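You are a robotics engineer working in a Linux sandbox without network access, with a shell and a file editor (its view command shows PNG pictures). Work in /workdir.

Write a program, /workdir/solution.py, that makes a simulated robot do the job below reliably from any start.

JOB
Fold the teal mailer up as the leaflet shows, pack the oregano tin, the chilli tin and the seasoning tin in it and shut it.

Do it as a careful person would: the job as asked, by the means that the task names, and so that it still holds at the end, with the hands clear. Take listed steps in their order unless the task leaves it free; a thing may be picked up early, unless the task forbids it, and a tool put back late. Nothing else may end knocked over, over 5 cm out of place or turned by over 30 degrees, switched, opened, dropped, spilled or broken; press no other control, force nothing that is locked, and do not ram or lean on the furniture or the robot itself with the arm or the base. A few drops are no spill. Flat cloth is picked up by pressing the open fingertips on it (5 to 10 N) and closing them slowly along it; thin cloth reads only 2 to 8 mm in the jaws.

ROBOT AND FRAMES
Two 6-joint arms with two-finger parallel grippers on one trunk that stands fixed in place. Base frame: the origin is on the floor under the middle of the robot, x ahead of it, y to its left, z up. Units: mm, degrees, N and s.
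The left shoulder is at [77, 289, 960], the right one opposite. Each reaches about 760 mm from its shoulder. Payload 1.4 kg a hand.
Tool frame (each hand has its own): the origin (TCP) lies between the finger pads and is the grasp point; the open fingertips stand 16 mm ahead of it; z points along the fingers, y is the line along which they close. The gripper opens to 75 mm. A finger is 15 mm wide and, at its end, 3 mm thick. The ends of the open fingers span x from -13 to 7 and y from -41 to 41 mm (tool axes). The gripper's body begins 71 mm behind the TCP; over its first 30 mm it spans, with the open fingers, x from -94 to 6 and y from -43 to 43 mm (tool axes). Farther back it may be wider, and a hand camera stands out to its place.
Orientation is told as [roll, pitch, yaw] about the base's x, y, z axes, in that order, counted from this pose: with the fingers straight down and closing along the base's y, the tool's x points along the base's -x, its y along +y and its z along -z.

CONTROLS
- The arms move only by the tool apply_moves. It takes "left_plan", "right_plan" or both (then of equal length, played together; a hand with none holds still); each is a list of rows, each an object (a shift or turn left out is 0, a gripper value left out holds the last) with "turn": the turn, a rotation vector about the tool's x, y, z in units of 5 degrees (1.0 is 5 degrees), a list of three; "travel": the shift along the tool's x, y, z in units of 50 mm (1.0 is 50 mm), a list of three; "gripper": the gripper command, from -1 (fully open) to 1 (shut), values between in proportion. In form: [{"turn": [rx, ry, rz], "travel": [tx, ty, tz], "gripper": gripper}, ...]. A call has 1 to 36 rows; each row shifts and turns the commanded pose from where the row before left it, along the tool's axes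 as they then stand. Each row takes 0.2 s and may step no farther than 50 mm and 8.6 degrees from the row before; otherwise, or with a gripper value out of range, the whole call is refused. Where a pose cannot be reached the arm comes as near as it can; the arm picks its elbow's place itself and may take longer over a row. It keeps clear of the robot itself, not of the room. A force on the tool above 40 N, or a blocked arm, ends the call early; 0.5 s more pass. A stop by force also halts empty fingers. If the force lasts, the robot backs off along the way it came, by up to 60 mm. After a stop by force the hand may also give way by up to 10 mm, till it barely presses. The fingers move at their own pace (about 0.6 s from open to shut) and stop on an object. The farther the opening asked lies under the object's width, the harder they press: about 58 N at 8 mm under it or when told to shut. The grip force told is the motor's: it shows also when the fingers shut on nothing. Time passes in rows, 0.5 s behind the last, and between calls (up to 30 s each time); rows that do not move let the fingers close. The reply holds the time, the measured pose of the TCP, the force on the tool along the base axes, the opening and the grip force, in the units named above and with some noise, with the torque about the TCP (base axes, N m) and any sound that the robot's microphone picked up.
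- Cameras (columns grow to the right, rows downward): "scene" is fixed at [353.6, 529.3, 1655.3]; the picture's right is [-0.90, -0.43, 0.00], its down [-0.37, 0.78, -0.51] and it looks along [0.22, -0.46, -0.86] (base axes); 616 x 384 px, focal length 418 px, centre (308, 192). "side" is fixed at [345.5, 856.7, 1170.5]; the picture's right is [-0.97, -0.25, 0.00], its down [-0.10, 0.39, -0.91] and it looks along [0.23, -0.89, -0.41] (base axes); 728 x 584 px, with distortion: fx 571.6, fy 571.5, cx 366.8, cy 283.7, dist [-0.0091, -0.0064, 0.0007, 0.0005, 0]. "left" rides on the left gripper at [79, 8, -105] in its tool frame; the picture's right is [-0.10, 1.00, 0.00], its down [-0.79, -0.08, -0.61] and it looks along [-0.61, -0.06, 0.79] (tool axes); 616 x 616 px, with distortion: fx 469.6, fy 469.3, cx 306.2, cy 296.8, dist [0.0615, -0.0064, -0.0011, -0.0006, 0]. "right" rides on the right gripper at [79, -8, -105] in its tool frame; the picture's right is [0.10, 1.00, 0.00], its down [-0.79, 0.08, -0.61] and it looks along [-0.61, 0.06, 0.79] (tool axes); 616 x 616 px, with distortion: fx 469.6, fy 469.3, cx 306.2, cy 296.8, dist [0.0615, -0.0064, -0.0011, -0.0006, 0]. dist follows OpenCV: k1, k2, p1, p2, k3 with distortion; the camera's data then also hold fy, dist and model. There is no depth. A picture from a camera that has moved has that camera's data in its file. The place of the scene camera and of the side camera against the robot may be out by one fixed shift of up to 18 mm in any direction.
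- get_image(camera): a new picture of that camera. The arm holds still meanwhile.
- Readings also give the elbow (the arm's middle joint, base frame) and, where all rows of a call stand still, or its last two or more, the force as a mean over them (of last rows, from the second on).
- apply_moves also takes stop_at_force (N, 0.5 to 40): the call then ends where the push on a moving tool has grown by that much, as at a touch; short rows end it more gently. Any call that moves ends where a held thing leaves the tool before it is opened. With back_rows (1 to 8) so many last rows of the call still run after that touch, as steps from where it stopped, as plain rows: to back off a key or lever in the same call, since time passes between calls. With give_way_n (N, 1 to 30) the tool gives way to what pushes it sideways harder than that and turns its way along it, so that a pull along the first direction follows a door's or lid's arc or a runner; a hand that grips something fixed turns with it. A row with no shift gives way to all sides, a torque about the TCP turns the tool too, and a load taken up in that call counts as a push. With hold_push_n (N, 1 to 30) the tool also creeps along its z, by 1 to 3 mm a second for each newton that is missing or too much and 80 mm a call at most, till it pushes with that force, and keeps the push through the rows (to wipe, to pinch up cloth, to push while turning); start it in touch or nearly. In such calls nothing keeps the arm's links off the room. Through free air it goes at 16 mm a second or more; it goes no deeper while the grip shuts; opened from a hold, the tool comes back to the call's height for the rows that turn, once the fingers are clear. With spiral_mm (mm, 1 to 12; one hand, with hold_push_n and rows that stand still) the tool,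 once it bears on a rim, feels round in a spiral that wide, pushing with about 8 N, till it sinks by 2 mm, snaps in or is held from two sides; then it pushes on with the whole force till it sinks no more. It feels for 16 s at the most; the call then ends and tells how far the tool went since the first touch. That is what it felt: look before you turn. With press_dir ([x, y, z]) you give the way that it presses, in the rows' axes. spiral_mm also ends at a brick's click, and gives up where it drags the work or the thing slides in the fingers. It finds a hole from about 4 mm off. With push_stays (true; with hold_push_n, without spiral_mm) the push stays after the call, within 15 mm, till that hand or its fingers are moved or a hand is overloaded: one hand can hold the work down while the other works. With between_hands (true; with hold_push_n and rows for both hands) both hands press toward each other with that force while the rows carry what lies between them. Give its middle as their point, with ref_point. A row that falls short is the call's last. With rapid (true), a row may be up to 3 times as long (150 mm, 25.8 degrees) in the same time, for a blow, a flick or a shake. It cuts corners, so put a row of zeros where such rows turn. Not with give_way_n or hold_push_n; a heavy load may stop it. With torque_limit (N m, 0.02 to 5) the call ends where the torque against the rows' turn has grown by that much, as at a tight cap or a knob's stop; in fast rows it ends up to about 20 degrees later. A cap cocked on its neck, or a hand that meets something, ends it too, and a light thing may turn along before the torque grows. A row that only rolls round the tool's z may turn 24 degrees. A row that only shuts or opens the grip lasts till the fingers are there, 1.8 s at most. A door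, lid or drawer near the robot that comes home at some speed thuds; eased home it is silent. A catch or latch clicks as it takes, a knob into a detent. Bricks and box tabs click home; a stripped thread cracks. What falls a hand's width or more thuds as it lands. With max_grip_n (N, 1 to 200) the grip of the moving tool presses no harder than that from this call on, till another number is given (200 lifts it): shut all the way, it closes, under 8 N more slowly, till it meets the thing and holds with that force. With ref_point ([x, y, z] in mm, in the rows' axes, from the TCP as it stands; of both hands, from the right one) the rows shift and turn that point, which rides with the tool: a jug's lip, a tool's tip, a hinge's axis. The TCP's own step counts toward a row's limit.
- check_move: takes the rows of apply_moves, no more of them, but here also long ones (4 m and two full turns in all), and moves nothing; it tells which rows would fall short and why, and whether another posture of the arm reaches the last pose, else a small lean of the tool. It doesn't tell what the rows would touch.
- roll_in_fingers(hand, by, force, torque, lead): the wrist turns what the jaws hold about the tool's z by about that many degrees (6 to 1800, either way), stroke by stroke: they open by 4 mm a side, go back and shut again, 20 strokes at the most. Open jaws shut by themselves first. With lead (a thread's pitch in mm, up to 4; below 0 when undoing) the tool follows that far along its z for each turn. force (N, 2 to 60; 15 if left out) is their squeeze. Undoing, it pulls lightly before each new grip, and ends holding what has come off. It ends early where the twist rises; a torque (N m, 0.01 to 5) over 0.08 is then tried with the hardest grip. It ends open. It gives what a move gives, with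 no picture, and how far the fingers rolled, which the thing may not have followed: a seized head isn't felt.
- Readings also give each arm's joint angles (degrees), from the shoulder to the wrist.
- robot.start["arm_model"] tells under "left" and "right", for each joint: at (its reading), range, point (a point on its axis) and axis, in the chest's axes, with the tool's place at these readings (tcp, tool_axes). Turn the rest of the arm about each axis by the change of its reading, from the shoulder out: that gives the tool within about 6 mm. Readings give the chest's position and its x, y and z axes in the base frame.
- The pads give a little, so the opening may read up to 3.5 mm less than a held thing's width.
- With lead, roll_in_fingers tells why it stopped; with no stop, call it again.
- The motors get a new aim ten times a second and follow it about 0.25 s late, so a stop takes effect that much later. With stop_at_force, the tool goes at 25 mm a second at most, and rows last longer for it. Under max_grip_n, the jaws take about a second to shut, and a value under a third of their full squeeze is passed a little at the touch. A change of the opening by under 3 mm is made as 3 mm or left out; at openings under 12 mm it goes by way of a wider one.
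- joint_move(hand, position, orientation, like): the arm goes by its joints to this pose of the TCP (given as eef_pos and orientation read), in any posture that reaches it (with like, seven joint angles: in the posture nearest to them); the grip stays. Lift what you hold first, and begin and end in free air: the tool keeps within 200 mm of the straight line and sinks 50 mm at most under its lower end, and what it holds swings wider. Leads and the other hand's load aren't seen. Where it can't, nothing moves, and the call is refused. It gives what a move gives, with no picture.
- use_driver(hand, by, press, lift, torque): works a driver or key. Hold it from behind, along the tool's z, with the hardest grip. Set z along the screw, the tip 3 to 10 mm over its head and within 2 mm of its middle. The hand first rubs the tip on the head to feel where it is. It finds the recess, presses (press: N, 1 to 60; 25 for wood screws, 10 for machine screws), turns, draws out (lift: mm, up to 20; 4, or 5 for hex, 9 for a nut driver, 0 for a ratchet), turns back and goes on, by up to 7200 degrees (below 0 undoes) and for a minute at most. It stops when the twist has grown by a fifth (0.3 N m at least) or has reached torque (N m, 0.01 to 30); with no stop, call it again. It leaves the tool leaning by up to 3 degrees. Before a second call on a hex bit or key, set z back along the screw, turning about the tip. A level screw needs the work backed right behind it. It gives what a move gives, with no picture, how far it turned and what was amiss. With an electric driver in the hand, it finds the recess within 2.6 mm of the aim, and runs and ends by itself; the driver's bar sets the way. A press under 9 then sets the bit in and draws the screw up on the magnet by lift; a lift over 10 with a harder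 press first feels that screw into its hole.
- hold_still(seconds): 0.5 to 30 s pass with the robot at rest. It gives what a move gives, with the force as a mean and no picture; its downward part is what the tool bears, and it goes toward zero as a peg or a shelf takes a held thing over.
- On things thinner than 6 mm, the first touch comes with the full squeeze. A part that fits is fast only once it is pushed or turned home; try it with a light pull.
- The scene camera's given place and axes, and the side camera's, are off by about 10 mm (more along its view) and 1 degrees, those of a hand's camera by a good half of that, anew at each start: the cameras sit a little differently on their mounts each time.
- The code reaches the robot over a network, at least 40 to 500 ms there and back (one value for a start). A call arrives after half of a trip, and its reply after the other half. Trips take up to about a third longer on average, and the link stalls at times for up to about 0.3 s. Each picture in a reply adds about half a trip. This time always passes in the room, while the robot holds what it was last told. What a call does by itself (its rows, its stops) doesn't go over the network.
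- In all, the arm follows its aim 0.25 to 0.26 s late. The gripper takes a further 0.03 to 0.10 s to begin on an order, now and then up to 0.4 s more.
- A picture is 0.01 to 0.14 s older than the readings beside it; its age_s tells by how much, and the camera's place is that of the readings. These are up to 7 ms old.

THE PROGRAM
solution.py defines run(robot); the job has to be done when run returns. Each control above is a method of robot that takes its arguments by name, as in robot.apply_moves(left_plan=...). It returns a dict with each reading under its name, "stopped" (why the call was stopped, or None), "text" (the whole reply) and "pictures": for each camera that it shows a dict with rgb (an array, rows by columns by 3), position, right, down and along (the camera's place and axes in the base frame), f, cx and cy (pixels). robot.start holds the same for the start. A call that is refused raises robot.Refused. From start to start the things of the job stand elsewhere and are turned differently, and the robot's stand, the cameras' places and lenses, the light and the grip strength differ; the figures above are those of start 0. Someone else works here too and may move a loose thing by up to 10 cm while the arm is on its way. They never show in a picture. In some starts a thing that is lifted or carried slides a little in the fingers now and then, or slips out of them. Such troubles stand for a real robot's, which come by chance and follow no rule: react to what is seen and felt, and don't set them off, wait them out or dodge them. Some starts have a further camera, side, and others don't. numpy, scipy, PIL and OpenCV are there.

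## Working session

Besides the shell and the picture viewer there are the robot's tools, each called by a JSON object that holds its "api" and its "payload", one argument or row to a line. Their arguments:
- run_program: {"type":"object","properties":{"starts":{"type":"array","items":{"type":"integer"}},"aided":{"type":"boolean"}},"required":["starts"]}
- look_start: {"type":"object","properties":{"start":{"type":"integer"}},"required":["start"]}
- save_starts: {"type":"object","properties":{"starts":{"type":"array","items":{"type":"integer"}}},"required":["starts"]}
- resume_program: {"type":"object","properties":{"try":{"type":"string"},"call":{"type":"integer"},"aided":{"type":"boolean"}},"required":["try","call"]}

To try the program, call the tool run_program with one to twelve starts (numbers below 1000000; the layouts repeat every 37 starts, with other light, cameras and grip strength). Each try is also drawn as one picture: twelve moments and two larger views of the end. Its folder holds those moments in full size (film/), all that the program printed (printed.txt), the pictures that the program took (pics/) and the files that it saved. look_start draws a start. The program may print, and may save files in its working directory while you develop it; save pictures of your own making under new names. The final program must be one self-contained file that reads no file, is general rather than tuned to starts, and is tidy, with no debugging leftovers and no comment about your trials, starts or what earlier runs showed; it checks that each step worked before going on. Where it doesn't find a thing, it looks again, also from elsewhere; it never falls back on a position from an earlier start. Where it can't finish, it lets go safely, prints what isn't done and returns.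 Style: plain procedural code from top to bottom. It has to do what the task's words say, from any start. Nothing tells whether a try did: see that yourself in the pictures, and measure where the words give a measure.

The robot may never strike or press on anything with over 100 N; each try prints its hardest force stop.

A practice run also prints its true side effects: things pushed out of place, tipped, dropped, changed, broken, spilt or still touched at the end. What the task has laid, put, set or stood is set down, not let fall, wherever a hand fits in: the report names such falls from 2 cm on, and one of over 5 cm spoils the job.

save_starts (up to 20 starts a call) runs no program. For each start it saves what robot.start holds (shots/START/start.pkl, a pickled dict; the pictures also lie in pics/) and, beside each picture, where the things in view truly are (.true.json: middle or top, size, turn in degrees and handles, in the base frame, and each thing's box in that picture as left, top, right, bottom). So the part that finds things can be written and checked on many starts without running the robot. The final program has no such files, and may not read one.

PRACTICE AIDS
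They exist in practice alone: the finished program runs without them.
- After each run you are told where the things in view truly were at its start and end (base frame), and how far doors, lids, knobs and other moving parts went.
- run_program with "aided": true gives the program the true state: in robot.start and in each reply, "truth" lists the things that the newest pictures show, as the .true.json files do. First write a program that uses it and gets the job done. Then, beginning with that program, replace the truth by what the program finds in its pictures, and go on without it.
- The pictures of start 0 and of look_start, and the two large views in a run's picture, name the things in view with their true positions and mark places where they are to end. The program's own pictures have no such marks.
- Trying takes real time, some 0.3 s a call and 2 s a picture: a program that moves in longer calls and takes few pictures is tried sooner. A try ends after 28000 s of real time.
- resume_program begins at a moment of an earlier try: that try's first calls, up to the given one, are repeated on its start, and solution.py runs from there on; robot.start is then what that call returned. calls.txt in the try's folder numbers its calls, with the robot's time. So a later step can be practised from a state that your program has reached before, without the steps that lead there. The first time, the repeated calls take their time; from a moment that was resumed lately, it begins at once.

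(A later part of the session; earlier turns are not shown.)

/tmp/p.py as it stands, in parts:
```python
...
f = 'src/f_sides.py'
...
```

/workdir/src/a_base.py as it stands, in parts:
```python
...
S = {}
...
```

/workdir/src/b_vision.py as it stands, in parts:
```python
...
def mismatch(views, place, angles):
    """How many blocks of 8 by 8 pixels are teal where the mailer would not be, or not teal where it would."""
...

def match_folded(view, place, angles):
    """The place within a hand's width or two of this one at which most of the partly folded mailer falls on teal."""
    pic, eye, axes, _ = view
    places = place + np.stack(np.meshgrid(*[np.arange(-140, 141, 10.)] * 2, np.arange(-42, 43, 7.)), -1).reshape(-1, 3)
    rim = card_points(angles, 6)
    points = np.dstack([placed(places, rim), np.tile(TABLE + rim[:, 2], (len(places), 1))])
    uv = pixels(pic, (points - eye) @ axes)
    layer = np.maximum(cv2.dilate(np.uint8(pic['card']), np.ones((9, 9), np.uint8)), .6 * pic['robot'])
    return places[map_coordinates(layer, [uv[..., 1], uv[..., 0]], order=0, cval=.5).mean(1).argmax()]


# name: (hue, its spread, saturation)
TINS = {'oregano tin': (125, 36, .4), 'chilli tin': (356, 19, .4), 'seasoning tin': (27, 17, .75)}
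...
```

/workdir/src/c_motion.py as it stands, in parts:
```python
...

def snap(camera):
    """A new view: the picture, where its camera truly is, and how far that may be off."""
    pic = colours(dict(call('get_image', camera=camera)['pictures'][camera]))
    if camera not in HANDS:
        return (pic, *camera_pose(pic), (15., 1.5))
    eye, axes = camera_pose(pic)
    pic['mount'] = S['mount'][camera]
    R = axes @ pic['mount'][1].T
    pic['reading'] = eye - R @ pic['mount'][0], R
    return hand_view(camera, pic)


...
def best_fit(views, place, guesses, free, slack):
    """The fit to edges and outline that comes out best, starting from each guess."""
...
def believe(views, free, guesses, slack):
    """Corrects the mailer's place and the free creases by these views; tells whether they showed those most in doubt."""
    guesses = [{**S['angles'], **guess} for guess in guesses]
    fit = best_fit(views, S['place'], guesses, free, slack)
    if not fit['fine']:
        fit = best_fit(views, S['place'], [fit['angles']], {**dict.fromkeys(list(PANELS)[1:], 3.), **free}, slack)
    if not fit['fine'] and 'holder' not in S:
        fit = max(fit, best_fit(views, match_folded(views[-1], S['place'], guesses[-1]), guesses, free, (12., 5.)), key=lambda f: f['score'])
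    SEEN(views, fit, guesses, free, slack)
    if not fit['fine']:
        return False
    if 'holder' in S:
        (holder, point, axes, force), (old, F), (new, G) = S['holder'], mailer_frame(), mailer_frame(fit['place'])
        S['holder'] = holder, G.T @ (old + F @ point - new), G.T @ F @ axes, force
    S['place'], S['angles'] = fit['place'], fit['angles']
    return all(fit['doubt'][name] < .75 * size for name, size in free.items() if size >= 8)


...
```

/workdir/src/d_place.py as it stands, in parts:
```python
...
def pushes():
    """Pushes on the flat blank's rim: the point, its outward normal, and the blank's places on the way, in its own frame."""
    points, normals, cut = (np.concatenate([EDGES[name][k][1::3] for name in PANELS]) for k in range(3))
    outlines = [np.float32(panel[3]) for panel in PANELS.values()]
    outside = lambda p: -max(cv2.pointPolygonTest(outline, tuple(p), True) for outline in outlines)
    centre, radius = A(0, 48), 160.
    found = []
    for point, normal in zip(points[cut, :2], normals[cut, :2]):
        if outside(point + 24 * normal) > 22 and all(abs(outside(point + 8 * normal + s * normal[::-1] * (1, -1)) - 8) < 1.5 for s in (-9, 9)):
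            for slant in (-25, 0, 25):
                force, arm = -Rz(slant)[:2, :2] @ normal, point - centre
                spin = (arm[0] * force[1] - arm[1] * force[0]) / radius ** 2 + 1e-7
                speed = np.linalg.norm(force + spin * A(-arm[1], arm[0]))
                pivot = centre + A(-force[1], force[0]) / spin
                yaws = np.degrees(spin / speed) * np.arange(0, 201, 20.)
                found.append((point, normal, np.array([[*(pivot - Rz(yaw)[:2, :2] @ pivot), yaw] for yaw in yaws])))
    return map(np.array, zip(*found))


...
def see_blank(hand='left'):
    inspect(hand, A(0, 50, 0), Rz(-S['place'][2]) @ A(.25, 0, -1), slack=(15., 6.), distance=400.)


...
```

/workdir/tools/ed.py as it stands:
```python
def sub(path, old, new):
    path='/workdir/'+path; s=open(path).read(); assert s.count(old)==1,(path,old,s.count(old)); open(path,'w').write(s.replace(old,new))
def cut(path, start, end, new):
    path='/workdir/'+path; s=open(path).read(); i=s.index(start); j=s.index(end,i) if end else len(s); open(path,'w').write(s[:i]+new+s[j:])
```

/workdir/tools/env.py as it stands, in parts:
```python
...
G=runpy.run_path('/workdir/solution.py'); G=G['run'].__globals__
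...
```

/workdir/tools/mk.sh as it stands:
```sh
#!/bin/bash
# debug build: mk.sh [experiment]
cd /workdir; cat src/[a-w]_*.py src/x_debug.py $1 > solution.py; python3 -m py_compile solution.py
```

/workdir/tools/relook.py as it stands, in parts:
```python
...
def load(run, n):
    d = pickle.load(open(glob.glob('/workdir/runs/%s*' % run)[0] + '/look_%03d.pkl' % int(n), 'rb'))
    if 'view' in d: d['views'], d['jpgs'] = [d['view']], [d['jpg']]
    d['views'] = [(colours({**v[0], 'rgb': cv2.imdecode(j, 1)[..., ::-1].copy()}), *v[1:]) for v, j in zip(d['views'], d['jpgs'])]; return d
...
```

```bash
cd /workdir; cp -r src an/src_065; cat tools/relook.py tools/env.py tools/ed.py; python3 - <<'EOF'
exec(open('/workdir/tools/ed.py').read())
cut('/workdir/src/b_vision.py', '\ndef match_folded', '# name: (hue', '''def match_place(views, place, angles):
    """The place within a hand's width or two of this one at which the mailer's outline best covers the teal."""
    grid = lambda *counts: np.stack(np.meshgrid(*[np.arange(-n, n + 1) for n in counts]), -1).reshape(-1, 3)
    places = place + grid(3, 3, 2) * (44, 44, 20)
    for step in ((22, 22, 10), (11, 11, 5), (6, 6, 2.5), (3, 3, 1.2), (0, 0, 0)):
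        best = sorted(np.unique(places, axis=0), key=lambda place: mismatch(views, place, angles))[:2]
        places = np.concatenate([place + grid(1, 1, 1) * step for place in best])
    return best[0]


''')
sub('/workdir/src/c_motion.py', '''    if not fit['fine'] and 'holder' not in S:
        fit = max(fit, best_fit(views, match_folded(views[-1], S['place'], guesses[-1]), guesses, free, (12., 5.)), key=lambda f: f['score'])
''', '''    if (slack == ASTRAY or not fit['fine']) and 'holder' not in S:
        fit = max(fit, *(best_fit(views, match_place(views, S['place'], guess), [guess], free, ASTRAY) for guess in guesses), key=lambda f: f['score'])
''')
sub('/workdir/src/c_motion.py', '''def snap(camera):''', '''# How far the mailer's place and turn may be off after it was pushed about.
ASTRAY = 15., 6.


def snap(camera):''')
sub('/workdir/src/d_place.py', 'slack=(15., 6.)', 'slack=ASTRAY')
sub('/workdir/src/i_job.py', 'slack=(15., 6.)', 'slack=ASTRAY')
sub('/workdir/src/d_place.py', '< 1.5 for s in (-9, 9))', '< 1.5 for s in (-14, 14))')
EOF
grep -n "match_folded" src/*.py; tools/mk.sh; for r in 26 27; do grep " look " runs/065_start$r/log.txt | tail -3 | cut -c1-200; done
```

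```text
"""usage: relook.py RUN n [name=value ...] -- replays a saved look offline with the present code"""
import sys, glob, pickle, os
exec(open('/workdir/tools/env.py').read())
def load(run, n):
    d = pickle.load(open(glob.glob('/workdir/runs/%s*' % run)[0] + '/look_%03d.pkl' % int(n), 'rb'))
    if 'view' in d: d['views'], d['jpgs'] = [d['view']], [d['jpg']]
    d['views'] = [(colours({**v[0], 'rgb': cv2.imdecode(j, 1)[..., ::-1].copy()}), *v[1:]) for v, j in zip(d['views'], d['jpgs'])]; return d
if sys.argv[0].endswith('relook.py'):
    d = load(*sys.argv[1:3]); guesses, free, slack = d['more']
    over = {a.split('=')[0]: float(a.split('=')[1]) for a in sys.argv[3:]}
    guesses = [{**g, **over} for g in guesses]
    print({k: round(v) for k, v in d['truth'].items() if abs(v) > 1}); print(list(free))
    for g in guesses:
        fit = best_fit(d['views'], d['place'], [g], free, slack)
        print([round(g.get(n, 0)) for n in free], '->', [round(fit['angles'][n]) for n in free], fit['good'], fit['seen'], fit['mismatch'], round(fit['score']))
    fit = best_fit(d['views'], d['place'], guesses, free, slack)
    cv2.imwrite('/workdir/view/a.png', np.hstack([overlay(v, fit, k) for k, v in enumerate(d['views'])]))
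import runpy,os,numpy as np
os.makedirs('/tmp/mock',exist_ok=True); os.chdir('/tmp/mock')
G=runpy.run_path('/workdir/solution.py'); G=G['run'].__globals__
globals().update(G)
def sub(path, old, new):
    path='/workdir/'+path; s=open(path).read(); assert s.count(old)==1,(path,old,s.count(old)); open(path,'w').write(s.replace(old,new))
def cut(path, start, end, new):
    path='/workdir/'+path; s=open(path).read(); i=s.index(start); j=s.index(end,i) if end else len(s); open(path,'w').write(s[:i]+new+s[j:])
src/b_vision.py:289:def match_folded(view, place, angles):
src/c_motion.py:335:        fit = max(fit, best_fit(views, match_folded(views[-1], S['place'], guesses[-1]), guesses, free, (12., 5.)), key=lambda f: f['score'])
#683 look 175/200 m341 [-1.5 23.2  0.8] sd [2.  2.  0.3] front=89(0.4) back=88(1.0) lid=41(1.4) tuck=69(1.6) front ear R=90(3.0) back ear R=90(3.0) outer R=90(1.2) top R=80(3.0) inner R=100(3.0) wing 
#697 look 177/204 m255 [ 0.8 27.5  2.1] sd [2.1 1.7 0.3] lid=42(0.3) tuck=78(1.8) | M[477 160 741] y-60 t0 back=90 beL~90 beR~90 feL~90 feR=90 front=90 inL~95 inR=94 lid=40 outL~90 outR=90 topL=84 top
#702 look 103/174 m359 [ 1.8 23.   1.7] sd [2.  2.2 0.3] lid=91(5.9) tuck=90(5.6) | M[499 174 741] y-59 t0 back~90 beL~90 beR=90 feL~90 feR=90 front=90 inL~95 inR=94 lid=39 outL~90 outR=90 topL=84 top
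#679 look 40/199 m627 [ 0.1 -3.1  2.2] sd [3.5 2.8 0.8] front=90(3.0) back=88(2.6) lid=88(2.7) tuck=94(7.0) front ear R=90(3.0) back ear R=90(3.0) outer R=88(3.0) top R=80(3.0) inner R=100(3.0) wing R
#681 look 14/158 m517 [ 2.6 -0.1  0.3] sd [4.3 5.1 2. ] front=90(3.0) back=89(2.4) lid=19(3.8) tuck=60(7.0) front ear R=90(3.0) back ear R=90(3.0) outer R=90(2.9) top R=80(3.0) inner R=100(3.0) wing R
#683 look 120/162 m308 [-1.6 24.   2.4] sd [2.2 2.2 0.4] front=88(0.7) back=92(0.9) lid=82(3.0) tuck=90(1.1) front ear R=90(3.0) back ear R=90(3.0) outer R=90(1.3) top R=80(3.0) inner R=100(3.0) wing Traceback (most recent call last):
  File "<stdin>", line 2, in <module>
  File "<string>", line 4, in cut
FileNotFoundError: [Errno 2] No such file or directory: '/workdir//workdir/src/b_vision.py'
```

```bash
cd /workdir; python3 - <<'EOF'
exec(open('/workdir/tools/ed.py').read())
cut('src/b_vision.py', '\ndef match_folded', '# name: (hue', '''def match_place(views, place, angles):
    """The place within a hand's width or two of this one at which the mailer's outline best covers the teal."""
    grid = lambda *counts: np.stack(np.meshgrid(*[np.arange(-n, n + 1) for n in counts]), -1).reshape(-1, 3)
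    places = place + grid(3, 3, 2) * (44, 44, 20)
    for step in ((22, 22, 10), (11, 11, 5), (6, 6, 2.5), (3, 3, 1.2), (0, 0, 0)):
        best = sorted(np.unique(places, axis=0), key=lambda place: mismatch(views, place, angles))[:2]
        places = np.concatenate([place + grid(1, 1, 1) * step for place in best])
    return best[0]


''')
sub('src/c_motion.py', '''    if not fit['fine'] and 'holder' not in S:
        fit = max(fit, best_fit(views, match_folded(views[-1], S['place'], guesses[-1]), guesses, free, (12., 5.)), key=lambda f: f['score'])
''', '''    if (slack == ASTRAY or not fit['fine']) and 'holder' not in S:
        fit = max(fit, *(best_fit(views, match_place(views, S['place'], guess), [guess], free, ASTRAY) for guess in guesses), key=lambda f: f['score'])
''')
sub('src/c_motion.py', '''def snap(camera):''', '''# How far the mailer's place and turn may be off after it was pushed about.
ASTRAY = 15., 6.


def snap(camera):''')
sub('src/d_place.py', 'slack=(15., 6.)', 'slack=ASTRAY')
sub('src/i_job.py', 'slack=(15., 6.)', 'slack=ASTRAY')
sub('src/d_place.py', '< 1.5 for s in (-9, 9))', '< 1.5 for s in (-14, 14))')
EOF
grep -n "match_folded" src/*.py; tools/mk.sh; cat > /tmp/t1.py <<'EOF'
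exec(open('/workdir/tools/relook.py').read().split("if sys.argv")[0])
import time
G['SEEN'] = lambda views, fit, *a: print('   fit', fit['place'], fit['good'], fit['seen'], fit['mismatch'], 'score %.0f' % fit['score'], {n: (round(fit['angles'][n]), round(d, 1)) for n, d in fit['doubt'].items() if n in ('lid', 'tuck')})
for run, n in (('065_start23', 80), ('065_start26', 702), ('065_start27', 679), ('065_start27', 681), ('065_start27', 683)):
    d = load(run, n); guesses, free, slack = d['more']
    S.clear(); S.update(place=d['place'], angles=guesses[0]); t = time.time()
    print(run, n, d['place'], {k: round(v) for k, v in d['truth'].items() if k in ('lid', 'tuck')}, len(guesses))
    print('   ', believe(d['views'], free, guesses, ASTRAY), '%.1fs' % (time.time() - t))
print(len(list(pushes())[0]))
EOF
OMP_NUM_THREADS=1 python3 /tmp/t1.py; grep -o "^#\(679\|681\|683\) look.\{30\}\|M\[.\{20\}" runs/065_start27/log.txt | tail -3
```

```text
065_start23 80 [432.  124.5 205.7] {'lid': 0, 'tuck': 0} 1
   fit [400.7 133.6 174.3] 160 164 88 score 148 {}
    True 0.5s
065_start26 702 [474.7 162.3 -60.7] {'lid': 39, 'tuck': 69} 6
   fit [497.  171.9 -59. ] 183 212 272 score 133 {'lid': (41, np.float64(0.3)), 'tuck': (68, np.float64(1.4))}
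    True 2.2s
065_start27 679 [494.4 117.5 -66.2] {'lid': 34, 'tuck': 71} 6
   fit [520.6 129.5 -64. ] 193 261 344 score 109 {'lid': (37, np.float64(0.3)), 'tuck': (71, np.float64(1.0))}
    True 2.4s
065_start27 681 [494.4 117.5 -66.2] {'lid': 34, 'tuck': 71} 6
   fit [520.2 127.1 -64.6] 143 198 290 score 73 {'lid': (36, np.float64(0.3)), 'tuck': (71, np.float64(0.8))}
    True 2.1s
065_start27 683 [494.4 117.5 -66.2] {'lid': 34, 'tuck': 71} 6
   fit [517.7 129.  -64.1] 142 182 252 score 86 {'lid': (37, np.float64(0.3)), 'tuck': (71, np.float64(1.3))}
    True 2.0s
141
#683 look 120/162 m308 [-1.6 24.   2.4]
M[519 127 741] y-64 t0
M[519 127 741] y-64 t0
```

```bash
cd /workdir; cat src/f_sides.py
```

```text
# ---------------------------------------------------------------- the ears and the side walls

def holding_path(point, axes):
    """Where a hand that grips a wall at a point comes from, where it is, and where it aims when it presses down."""
    return [step_to(point + 60 * Z, axes), step_to(point, axes), step_to(point - 50 * axes[:, 2] * (1, 1, 0), axes)]


def gripping_path(hand, wall):
    """How a hand takes the front wall, there also upright, or the side wall at its own end."""
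    s = -SIDE[hand]
    if wall == 'side':
        return holding_path(A(95 * s, -18, 40), tool_axes(lean(Y, 36), -Y))
    x, slant = (62, 32) if wall == 'front' else (30, 5)
    return holding_path(A(x * s, -59, 38), tool_axes(lean(-s * X, slant), s * X))


def follow_holder():
    """Takes the mailer's place from where the hand that holds it has got to."""
    hand, point, axes, force = S['holder']
    tip, now = tip_now(hand, force=-force * Z)
    spin, (origin, F) = turn_of(now @ axes.T)[2], mailer_frame()
    S['place'] = np.r_[(origin + F @ (tip - Rz(spin) @ point))[:2], S['place'][2] + spin]
    S['rest'] = reading(hand)


def grip_wall(hand, wall):
    """Takes a standing wall between the fingers; the other hand then lets go of the mailer."""
    path = gripping_path(hand, wall)
    point, axes = path[1]['point'], path[1]['axes']
    thinnest, thickest = (6, 13) if wall == 'side' else (.8, 6)
    if 'holder' in S:
        make_way(hand, [path])
    for _ in range(4):
        top = point if wall == 'side' else on('front', {}, point[0], -112, CARD / 2) * (1, 1, 0) + point[2] * Z
        place = S['place']
        hover(hand, top + 60 * Z, axes, opening(40))
        if 'holder' not in S and look(hand, slack=(2., .7)) and apart(S['place'], place) > 14:
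            continue
        sweep({hand: [step_to(top, axes, rows=5), step_to(point, axes, opening(16), rows=4), step_to(point, axes, SHUT, rows=4)]})
        if thinnest < S['reply'][hand + '_width'] < thickest:
            break
        sweep({hand: [step_to(point, axes, opening(40), rows=4), step_to(point + 60 * Z, axes)]})
        look_side(hand, {'front': 3.})
    else:
        raise GiveUp('the %s wall cannot be gripped' % wall)
    miss = (tip_now(hand)[0] - point) * (1, 1, 0)
    if 'holder' in S:
        drop_wall()
    S['holder'] = hand, point + miss - miss @ axes[:, 1] * axes[:, 1], axes, 0
    S['angles']['front'] = 90
    follow_holder()


def press_down(force, lift=0.):
    """Presses the held mailer on the table, or lifts it."""
    hand, point, axes, before = S['holder']
    sweep({hand: [step_to(point + lift * Z, axes, rows=4, force=-press * Z) for press in (min(force, before), force)]})
    S['holder'] = hand, point, axes, force
    if S['reply'][hand + '_width'] < .8:
        raise GiveUp('the mailer has slipped out of the fingers')
    if not lift:
        follow_holder()


def carry(way):
    """Slides the held mailer along a way."""
    hand, point, axes, _ = S['holder']
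    press_down(0, 5)
    move({hand: [(*in_room(point + 5 * Z, axes, place=place), None) for place in way]}, step=12., swing=4.)
    S['place'] = way[-1]
    press_down(3)


def drop_wall():
    """Lets go of the wall that is held."""
    press_down(0)
    hand, point, axes, _ = S.pop('holder')
    del S['rest']
    sweep({hand: [step_to(point, axes, opening(34), rows=3), step_to(point + 45 * Z - 10 * axes[:, 2], axes)]})


def carrying_ways(places, grip):
    """For each of many places, the best of a straight and some bowed ways there, and the room on it for the mailer and its holder."""
    shares, rim = np.linspace(0, 1, 15)[:, None], card_points(S['angles'])
    bows = np.array([(0, 0, 0), (0, 40, 0), (-40, 0, 0), (-50, 50, 0), (30, 60, 0)])[:, None, None]
    ways = S['place'] + shares * (places - S['place'])[:, None] + bows * sin(180 * shares)
    rooms = np.array([[room_for(bowed, rim) + 4 for bowed in ways], reach(S['holder'][0], ways.reshape(-1, 3), grip).reshape(ways.shape[:3]) + 10])
    least = (rooms.min(-1) - np.minimum(rooms[..., 0] - 14, 0)).min(0).clip(None, 14)
    return ways[least.argmax(0), np.arange(len(places))], least.max(0)


def make_way(hand, plans, then={}):
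    """Slides the held mailer to where a hand can best follow one of these plans and, if it can be, what comes then; tells which."""
    holder, point, axes, _ = S['holder']
    places, grip = np.r_[S['place'][None], PLACES], holding_path(point, axes)
    base = fitness(places, {holder: grip}).clip(None, 14)
    rooms = np.array([np.minimum(base, reach(hand, places, plan)) for plan in plans])
    liking = 7 * (np.arange(len(places)) == 0) - .012 * apart(places, S['place'])
    liking += sum(.6 * reach(next_hand, places, plan).clip(0, 12) for next_hand, plan in then.items())
    few = np.argsort(-rooms.max(0) - liking)[:250]
    ways, room = carrying_ways(places[few], grip)
    best = np.argmax(np.minimum(rooms.max(0)[few], room) + liking[few])
    LOG('make_way', hand, rooms[:, few[best]].argmax(), places[few[best]], '%.1f way %.1f' % (rooms[:, few[best]].max(), room[best]), (ways[best][7] - (ways[best][0] + ways[best][-1]) / 2)[:2].round(), __import__('inspect').stack()[1].function)
    if few[best]:
        park(OTHER[holder])
        carry(ways[best])
        look_side(OTHER[holder], {})
    return rooms[:, few[best]].argmax()


def take_hold(hand, wall, stopgap):
    """Takes a wall in a hand, unless it has one; where there is no room for that, another grip moves the mailer first."""
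    path = gripping_path(hand, wall)
    if 'holder' not in S and reach(hand, S['place'][None], path)[0] < 0:
        grip_wall(*stopgap)
        if stopgap[0] == hand:
            make_way(hand, [path])
            drop_wall()
    if 'holder' not in S or S['holder'][0] != hand:
        grip_wall(hand, wall)


def look_side(hand, free, guesses=({},)):
    """Looks down on the hand's own end of the mailer."""
    inspect(hand, A(-70 * SIDE[hand], 10, 40), A(.3 * SIDE[hand], .25, -.9), {'back': 3., 'lid': 4., **free}, guesses, (3., 1.2))


# The hand's rake, slew and slant at -10, 40, 90 and 150 degrees of an ear, when it is upright and when it lies low.
EAR_POSTURES = {'front': ([(0, 18, 20)] * 4, [(0, -38, 46), (0, -35, 46), (0, -15, 46), (0, 3, 46)]),
                'back': ([(12, 18, 28), (6, 14, 28), (14, 10, 24), (22, 0, 12)], [(0, 5, 46), (0, 0, 46), (3, -28, 46), (22, -35, 28)])}


def ear_path(hand, wall, angles, low, rest=-48):
    """The way of a fingertip on the outer face of an ear that springs toward an angle of rest."""
    s, name = -SIDE[hand], wall + ' ear ' + hand[0].upper()
    path = []
    for angle in angles:
        rake, slew, slant = (np.interp(angle, (-10, 40, 90, 150), column) for column in zip(*EAR_POSTURES[wall][low]))
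        axes = Rx(rake) @ Rz(s * slew) @ tool_axes(lean(-s * X, slant), -Y if low else -s * X)
        normal = inward(name, {wall: 88, name: angle})
        point = on(name, {wall: 88, name: angle}, *((132 * s, 82) if wall == 'back' else (135 * s, -82)), -1.5)
        path.append(step_to(point, axes, SHUT, 2, np.clip((angle - rest) / 22, 0, .8 + abs(angle) / 55) * normal, TIP + 5 * X * np.clip(3 * axes[:, 0] @ normal, -1, 1)))
    return path


def beside(hand, w, height=0.):
    """A waypoint moved out to the hand's own side, clear of the ears and wings."""
    return {**w, 'point': A(-190 * SIDE[hand], w['point'][1], w['point'][2] + height), 'force': np.zeros(3), 'rows': 1}


def fold_ear(hand, wall, end):
    """Folds an ear far in and holds it there, so that it springs back to about square."""
    name = wall + ' ear ' + hand[0].upper()
    start = S['angles'][name] if not -13 < S['angles'][name] < 40 else -13

    def plans(low):
        way_in = ear_path(hand, wall, (min(start - 25, 55),), low, start)
        way_out = ear_path(hand, wall, np.linspace(end, 60, 5), low, 85)
        return ([beside(hand, way_in[0], 70), beside(hand, way_in[0])] + way_in, ear_path(hand, wall, np.linspace(start + 8, end, 10 if start < 40 else 6), low, start - 15),
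                way_out + [beside(hand, way_out[-1]), beside(hand, way_out[-1], 70)])

    way_in, path, way_out = plans(make_way(hand, [sum(plans(low), []) for low in (False, True)]))
    press_down(14)
    hover(hand, way_in[0]['point'], way_in[0]['axes'], SHUT, way_in[0]['at'])
    braced(hand, way_in)
    swing(hand, path, 6)
    call('hold_still', seconds=5)
    braced(hand, way_out)
    S['angles'][name] = 88


def roll_path(hand, y=-22, shut=False):
    """The way of the fingers that raise a side wall and roll it over: one follows the inner wall, one backs the outer."""
    s, side = -SIDE[hand], hand[0].upper()
    stages = np.array([(10, 4, 52), (25, 12, 52), (38, 20, 50), (51, 27, 48), (64, 34, 46), (77, 42, 44), (88, 52, 40), (90, 70, 32),
                       (90, 88, 23), (90, 105, 15), (90, 122, 9), (90, 138, 4), (90, 153, 1), (90, 167, 0)], float)
    path = []
    for outer, roll, slope in stages:
        angles = {'outer ' + side: outer, 'top ' + side: roll / 2, 'inner ' + side: roll / 2}
        point, normal = on('inner ' + side, angles, 211 * s, y, -1), inward('inner ' + side, angles)
        width = np.interp(outer, (38, 64), (0, 0 if shut else 60)) if outer < 80 else (103 - s * point[0]) / cos(slope)
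        axes = Rx(np.interp(slope, (5, 35), (12, 0))) @ tool_axes(lean(-s * X, slope), -Y)
        force = (1.2 + roll / 45) * normal
        force -= s * X * max(0, 220 + s * np.cross(point - 98 * s * X, force)[1]) / 60 * (roll > 80)
        path.append(step_to(point, axes, opening(width), 2, force, fingertip(axes, width, -s * X)))
    return path


def lift_side(hand):
    """Goes under the side wall while the other hand lifts the mailer, and bends it up far enough to stay off the table."""
    s, path = -SIDE[hand], roll_path(hand, shut=True)[:5]
    under = [step_to((x * s, -26, z), path[0]['axes'], SHUT, rows) for x, z, rows in ((262, 70, 1), (258, 8, 1), (216, 6, 4))]
    make_way(hand, [under + path])
    hover(hand, under[0]['point'], under[0]['axes'])
    press_down(0, 34)
    sweep({hand: under})
    press_down(12)
    swing(hand, path, 6)
    braced(hand, [step_to(w['point'], w['axes'], rows=2) for w in path[:0:-1]] + [step_to((255 * s, -22, 60), path[0]['axes'])])


def nudging_path(hand, angles, x=124):
    """The way of a fingertip behind a wing of the lid, while the back wall has these angles."""
    s = -SIDE[hand]
    return [step_to(on('wing ' + hand[0].upper(), {'back': back}, x * s, 195, -2), tool_axes(lean(-s * X, 50), -Y), SHUT, 2, at=TIP + 5 * X) for back in angles]


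def right_back_wall(hand, end):
    """Swings the back wall upright by pushing on a wing of the lid from behind."""
    start = S['angles']['back']
    make_way(hand, [nudging_path(hand, (70, end)) + nudging_path(hand, [start - 14], 175)], {hand: sum(rolling_plans(hand), [])})
    press_down(12)
    w = nudging_path(hand, [start - 14], 175)[0]
    hover(hand, w['point'], w['axes'])
    braced(hand, nudging_path(hand, (start - 14, start, 90, (90 + end) / 2, end, end, (90 + end) / 2, 90, 80, 70)) + nudging_path(hand, [70], 180))


def rolling_plans(hand):
    """The way to a side wall, the way that rolls it over, and its end.  A wall that has curled is raised from behind."""
    s, side, path = -SIDE[hand], hand[0].upper(), roll_path(hand)[1:]
    way_in = [step_to((x * s, -22, z), path[0]['axes'], SHUT, rows) for x, z, rows in ((255, 70, 1), (245, 40, 1), (200, 40, 3))]
    end = [step_to((85 * s, -22, z), path[-1]['axes'], opening(38)) for z in (5, 85)]
    if S['angles'].get('outer ' + side, 0) > 75:
        return end[1:] * 2, [], end
    if S['angles'].get('top ' + side, 0) + S['angles'].get('inner ' + side, 0) > 70:
        name, axes = 'outer ' + side, tool_axes(lean(-s * X, 40), -Y)
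        path = [step_to(on(name, {name: angle}, 146 * s, -22, -1), axes, opening(70), 2, angle / 22 * inward(name, {name: angle}), fingertip(axes, 68, s * X))
                for angle in np.linspace(S['angles'][name], 90, 5)] + path[-6:]
        way_in = [beside(hand, path[0], 40), beside(hand, path[0])]
    return way_in, path, end


def tabs_home():
    return S['heard'].count('click') > 1


def roll_side(hand):
    """Rolls the raised side wall over the ears, squeezes its tabs over their slots and strokes them in."""
    s, (way_in, path, end) = -SIDE[hand], rolling_plans(hand)
    at = lambda x, z, width, rows, down=0: step_to((x * s, -22, z), end[0]['axes'], opening(width), rows, -down * Z)
    make_way(hand, [way_in + path + end])
    press_down(12)
    hover(hand, way_in[0]['point'], way_in[0]['axes'], way_in[0]['grip'], way_in[0]['at'])
    braced(hand, way_in[1:])
    swing(hand, path, 7)
    for attempt in range(3):
        braced(hand, [at(85, 20, 38, 3), at(85, 7, 38, 5, 3 + 3 * attempt)])
        if tip_now(hand)[0][2] > 35:
            break
        for width in (22, 12, 0):
            braced(hand, [at(101 - max(width, 12) / 2, 8, width, 4)])
        if S['reply'][hand + '_width'] < 12:
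            x, width = s * tip_now(hand)[0][0], 9.5
            for _ in range(5):
                if not tabs_home():
                    braced(hand, [at(x, 8, 18, 2), at(x, 26, 18, 4)])
                    braced(hand, [at(x, 26, width, 4)])
                    wide = S['reply'][hand + '_width'] - 9.2
                    braced(hand, [at(x, 8, width, 8, 4)])
                    width = np.clip(width - wide, 5.5, 10)
            break
    braced(hand, [at(95, max(tip_now(hand)[0][2], 8), 34, 3)])
    braced(hand, [at(96, 85, 34, 1)])


def seat_tabs(hand):
    """Presses on the top of a rolled side wall till its tabs are home."""
    axes, point = roll_path(hand)[-1]['axes'], A(-93.5 * SIDE[hand], -10, 66)
    hover(hand, point + 25 * Z, axes)
    braced(hand, [step_to(point + height * Z, axes, rows=4, force=-force * Z) for height, force in ((0, 0), (0, 16), (0, 16), (0, 0), (25, 0))])


def fold_ears(hand):
    """Folds in both ears at the hand's own end of the mailer, so far that the side wall can rise beside them."""
    ears = {wall: wall + ' ear ' + hand[0].upper() for wall in ('front', 'back')}
    ends, least = {'front': 156, 'back': 152}, {'front': 85, 'back': 76}
    for attempt in range(7):
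        wall = next((wall for wall in ears if S['angles'][ears[wall]] < least[wall] - 3 * (attempt > 3)), None)
        if wall is None:
            return
        fold_ear(hand, wall, ends[wall])
        ends[wall] = min(ends[wall] + 5, 166)
        look_side(hand, {**dict.fromkeys(ears.values(), 6.), ears[wall]: 8.}, [{ears[wall]: angle} for angle in (0, 45, 70, 90)])
    raise GiveUp('the %s ears do not stay in' % hand)


def build_side(hand):
    """Rolls the side wall at the hand's own end over the ears, with the back wall upright so that its ear stays under it."""
    side = hand[0].upper()
    outer, top, inner = (name + side for name in ('outer ', 'top ', 'inner '))
    free, rolled = dict.fromkeys((outer, top, inner), 6.), lambda *angles: dict(zip((outer, top, inner), angles))
    S['heard'], nudges, seatings = '', 0, 0
    for _ in range(12):
        if S['angles'].get(outer, 0) < 14:
            fold_ears(hand)
            lift_side(hand)
            look_side(hand, {**free, 'front ear ' + side: 5.}, [rolled(0, 0, 0), rolled(20, 4, 4), rolled(35, 8, 8)])
        elif S['angles']['back'] < 84 and nudges < 2:
            nudges += 1
            right_back_wall(hand, 100 + 5 * nudges)
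            look_side(hand, {}, [{'back': angle} for angle in (75, 85, 92)])
        else:
            nudges = 0
            roll_side(hand)
            if not tabs_home():
                look_side(hand, free, [rolled(90, 80, 100), rolled(55, 25, 25), rolled(55, 45, 50), rolled(30, 8, 8)])
            if tabs_home() or S['angles'][outer] > 75:
                S['angles'].update({**rolled(90, 80, 100), 'front ear ' + side: 90, 'back ear ' + side: 90})
                seat_tabs(hand)
                seatings += 1
                if tabs_home() or seatings > 2:
                    return
    raise GiveUp('the %s side wall does not lock' % hand)
```

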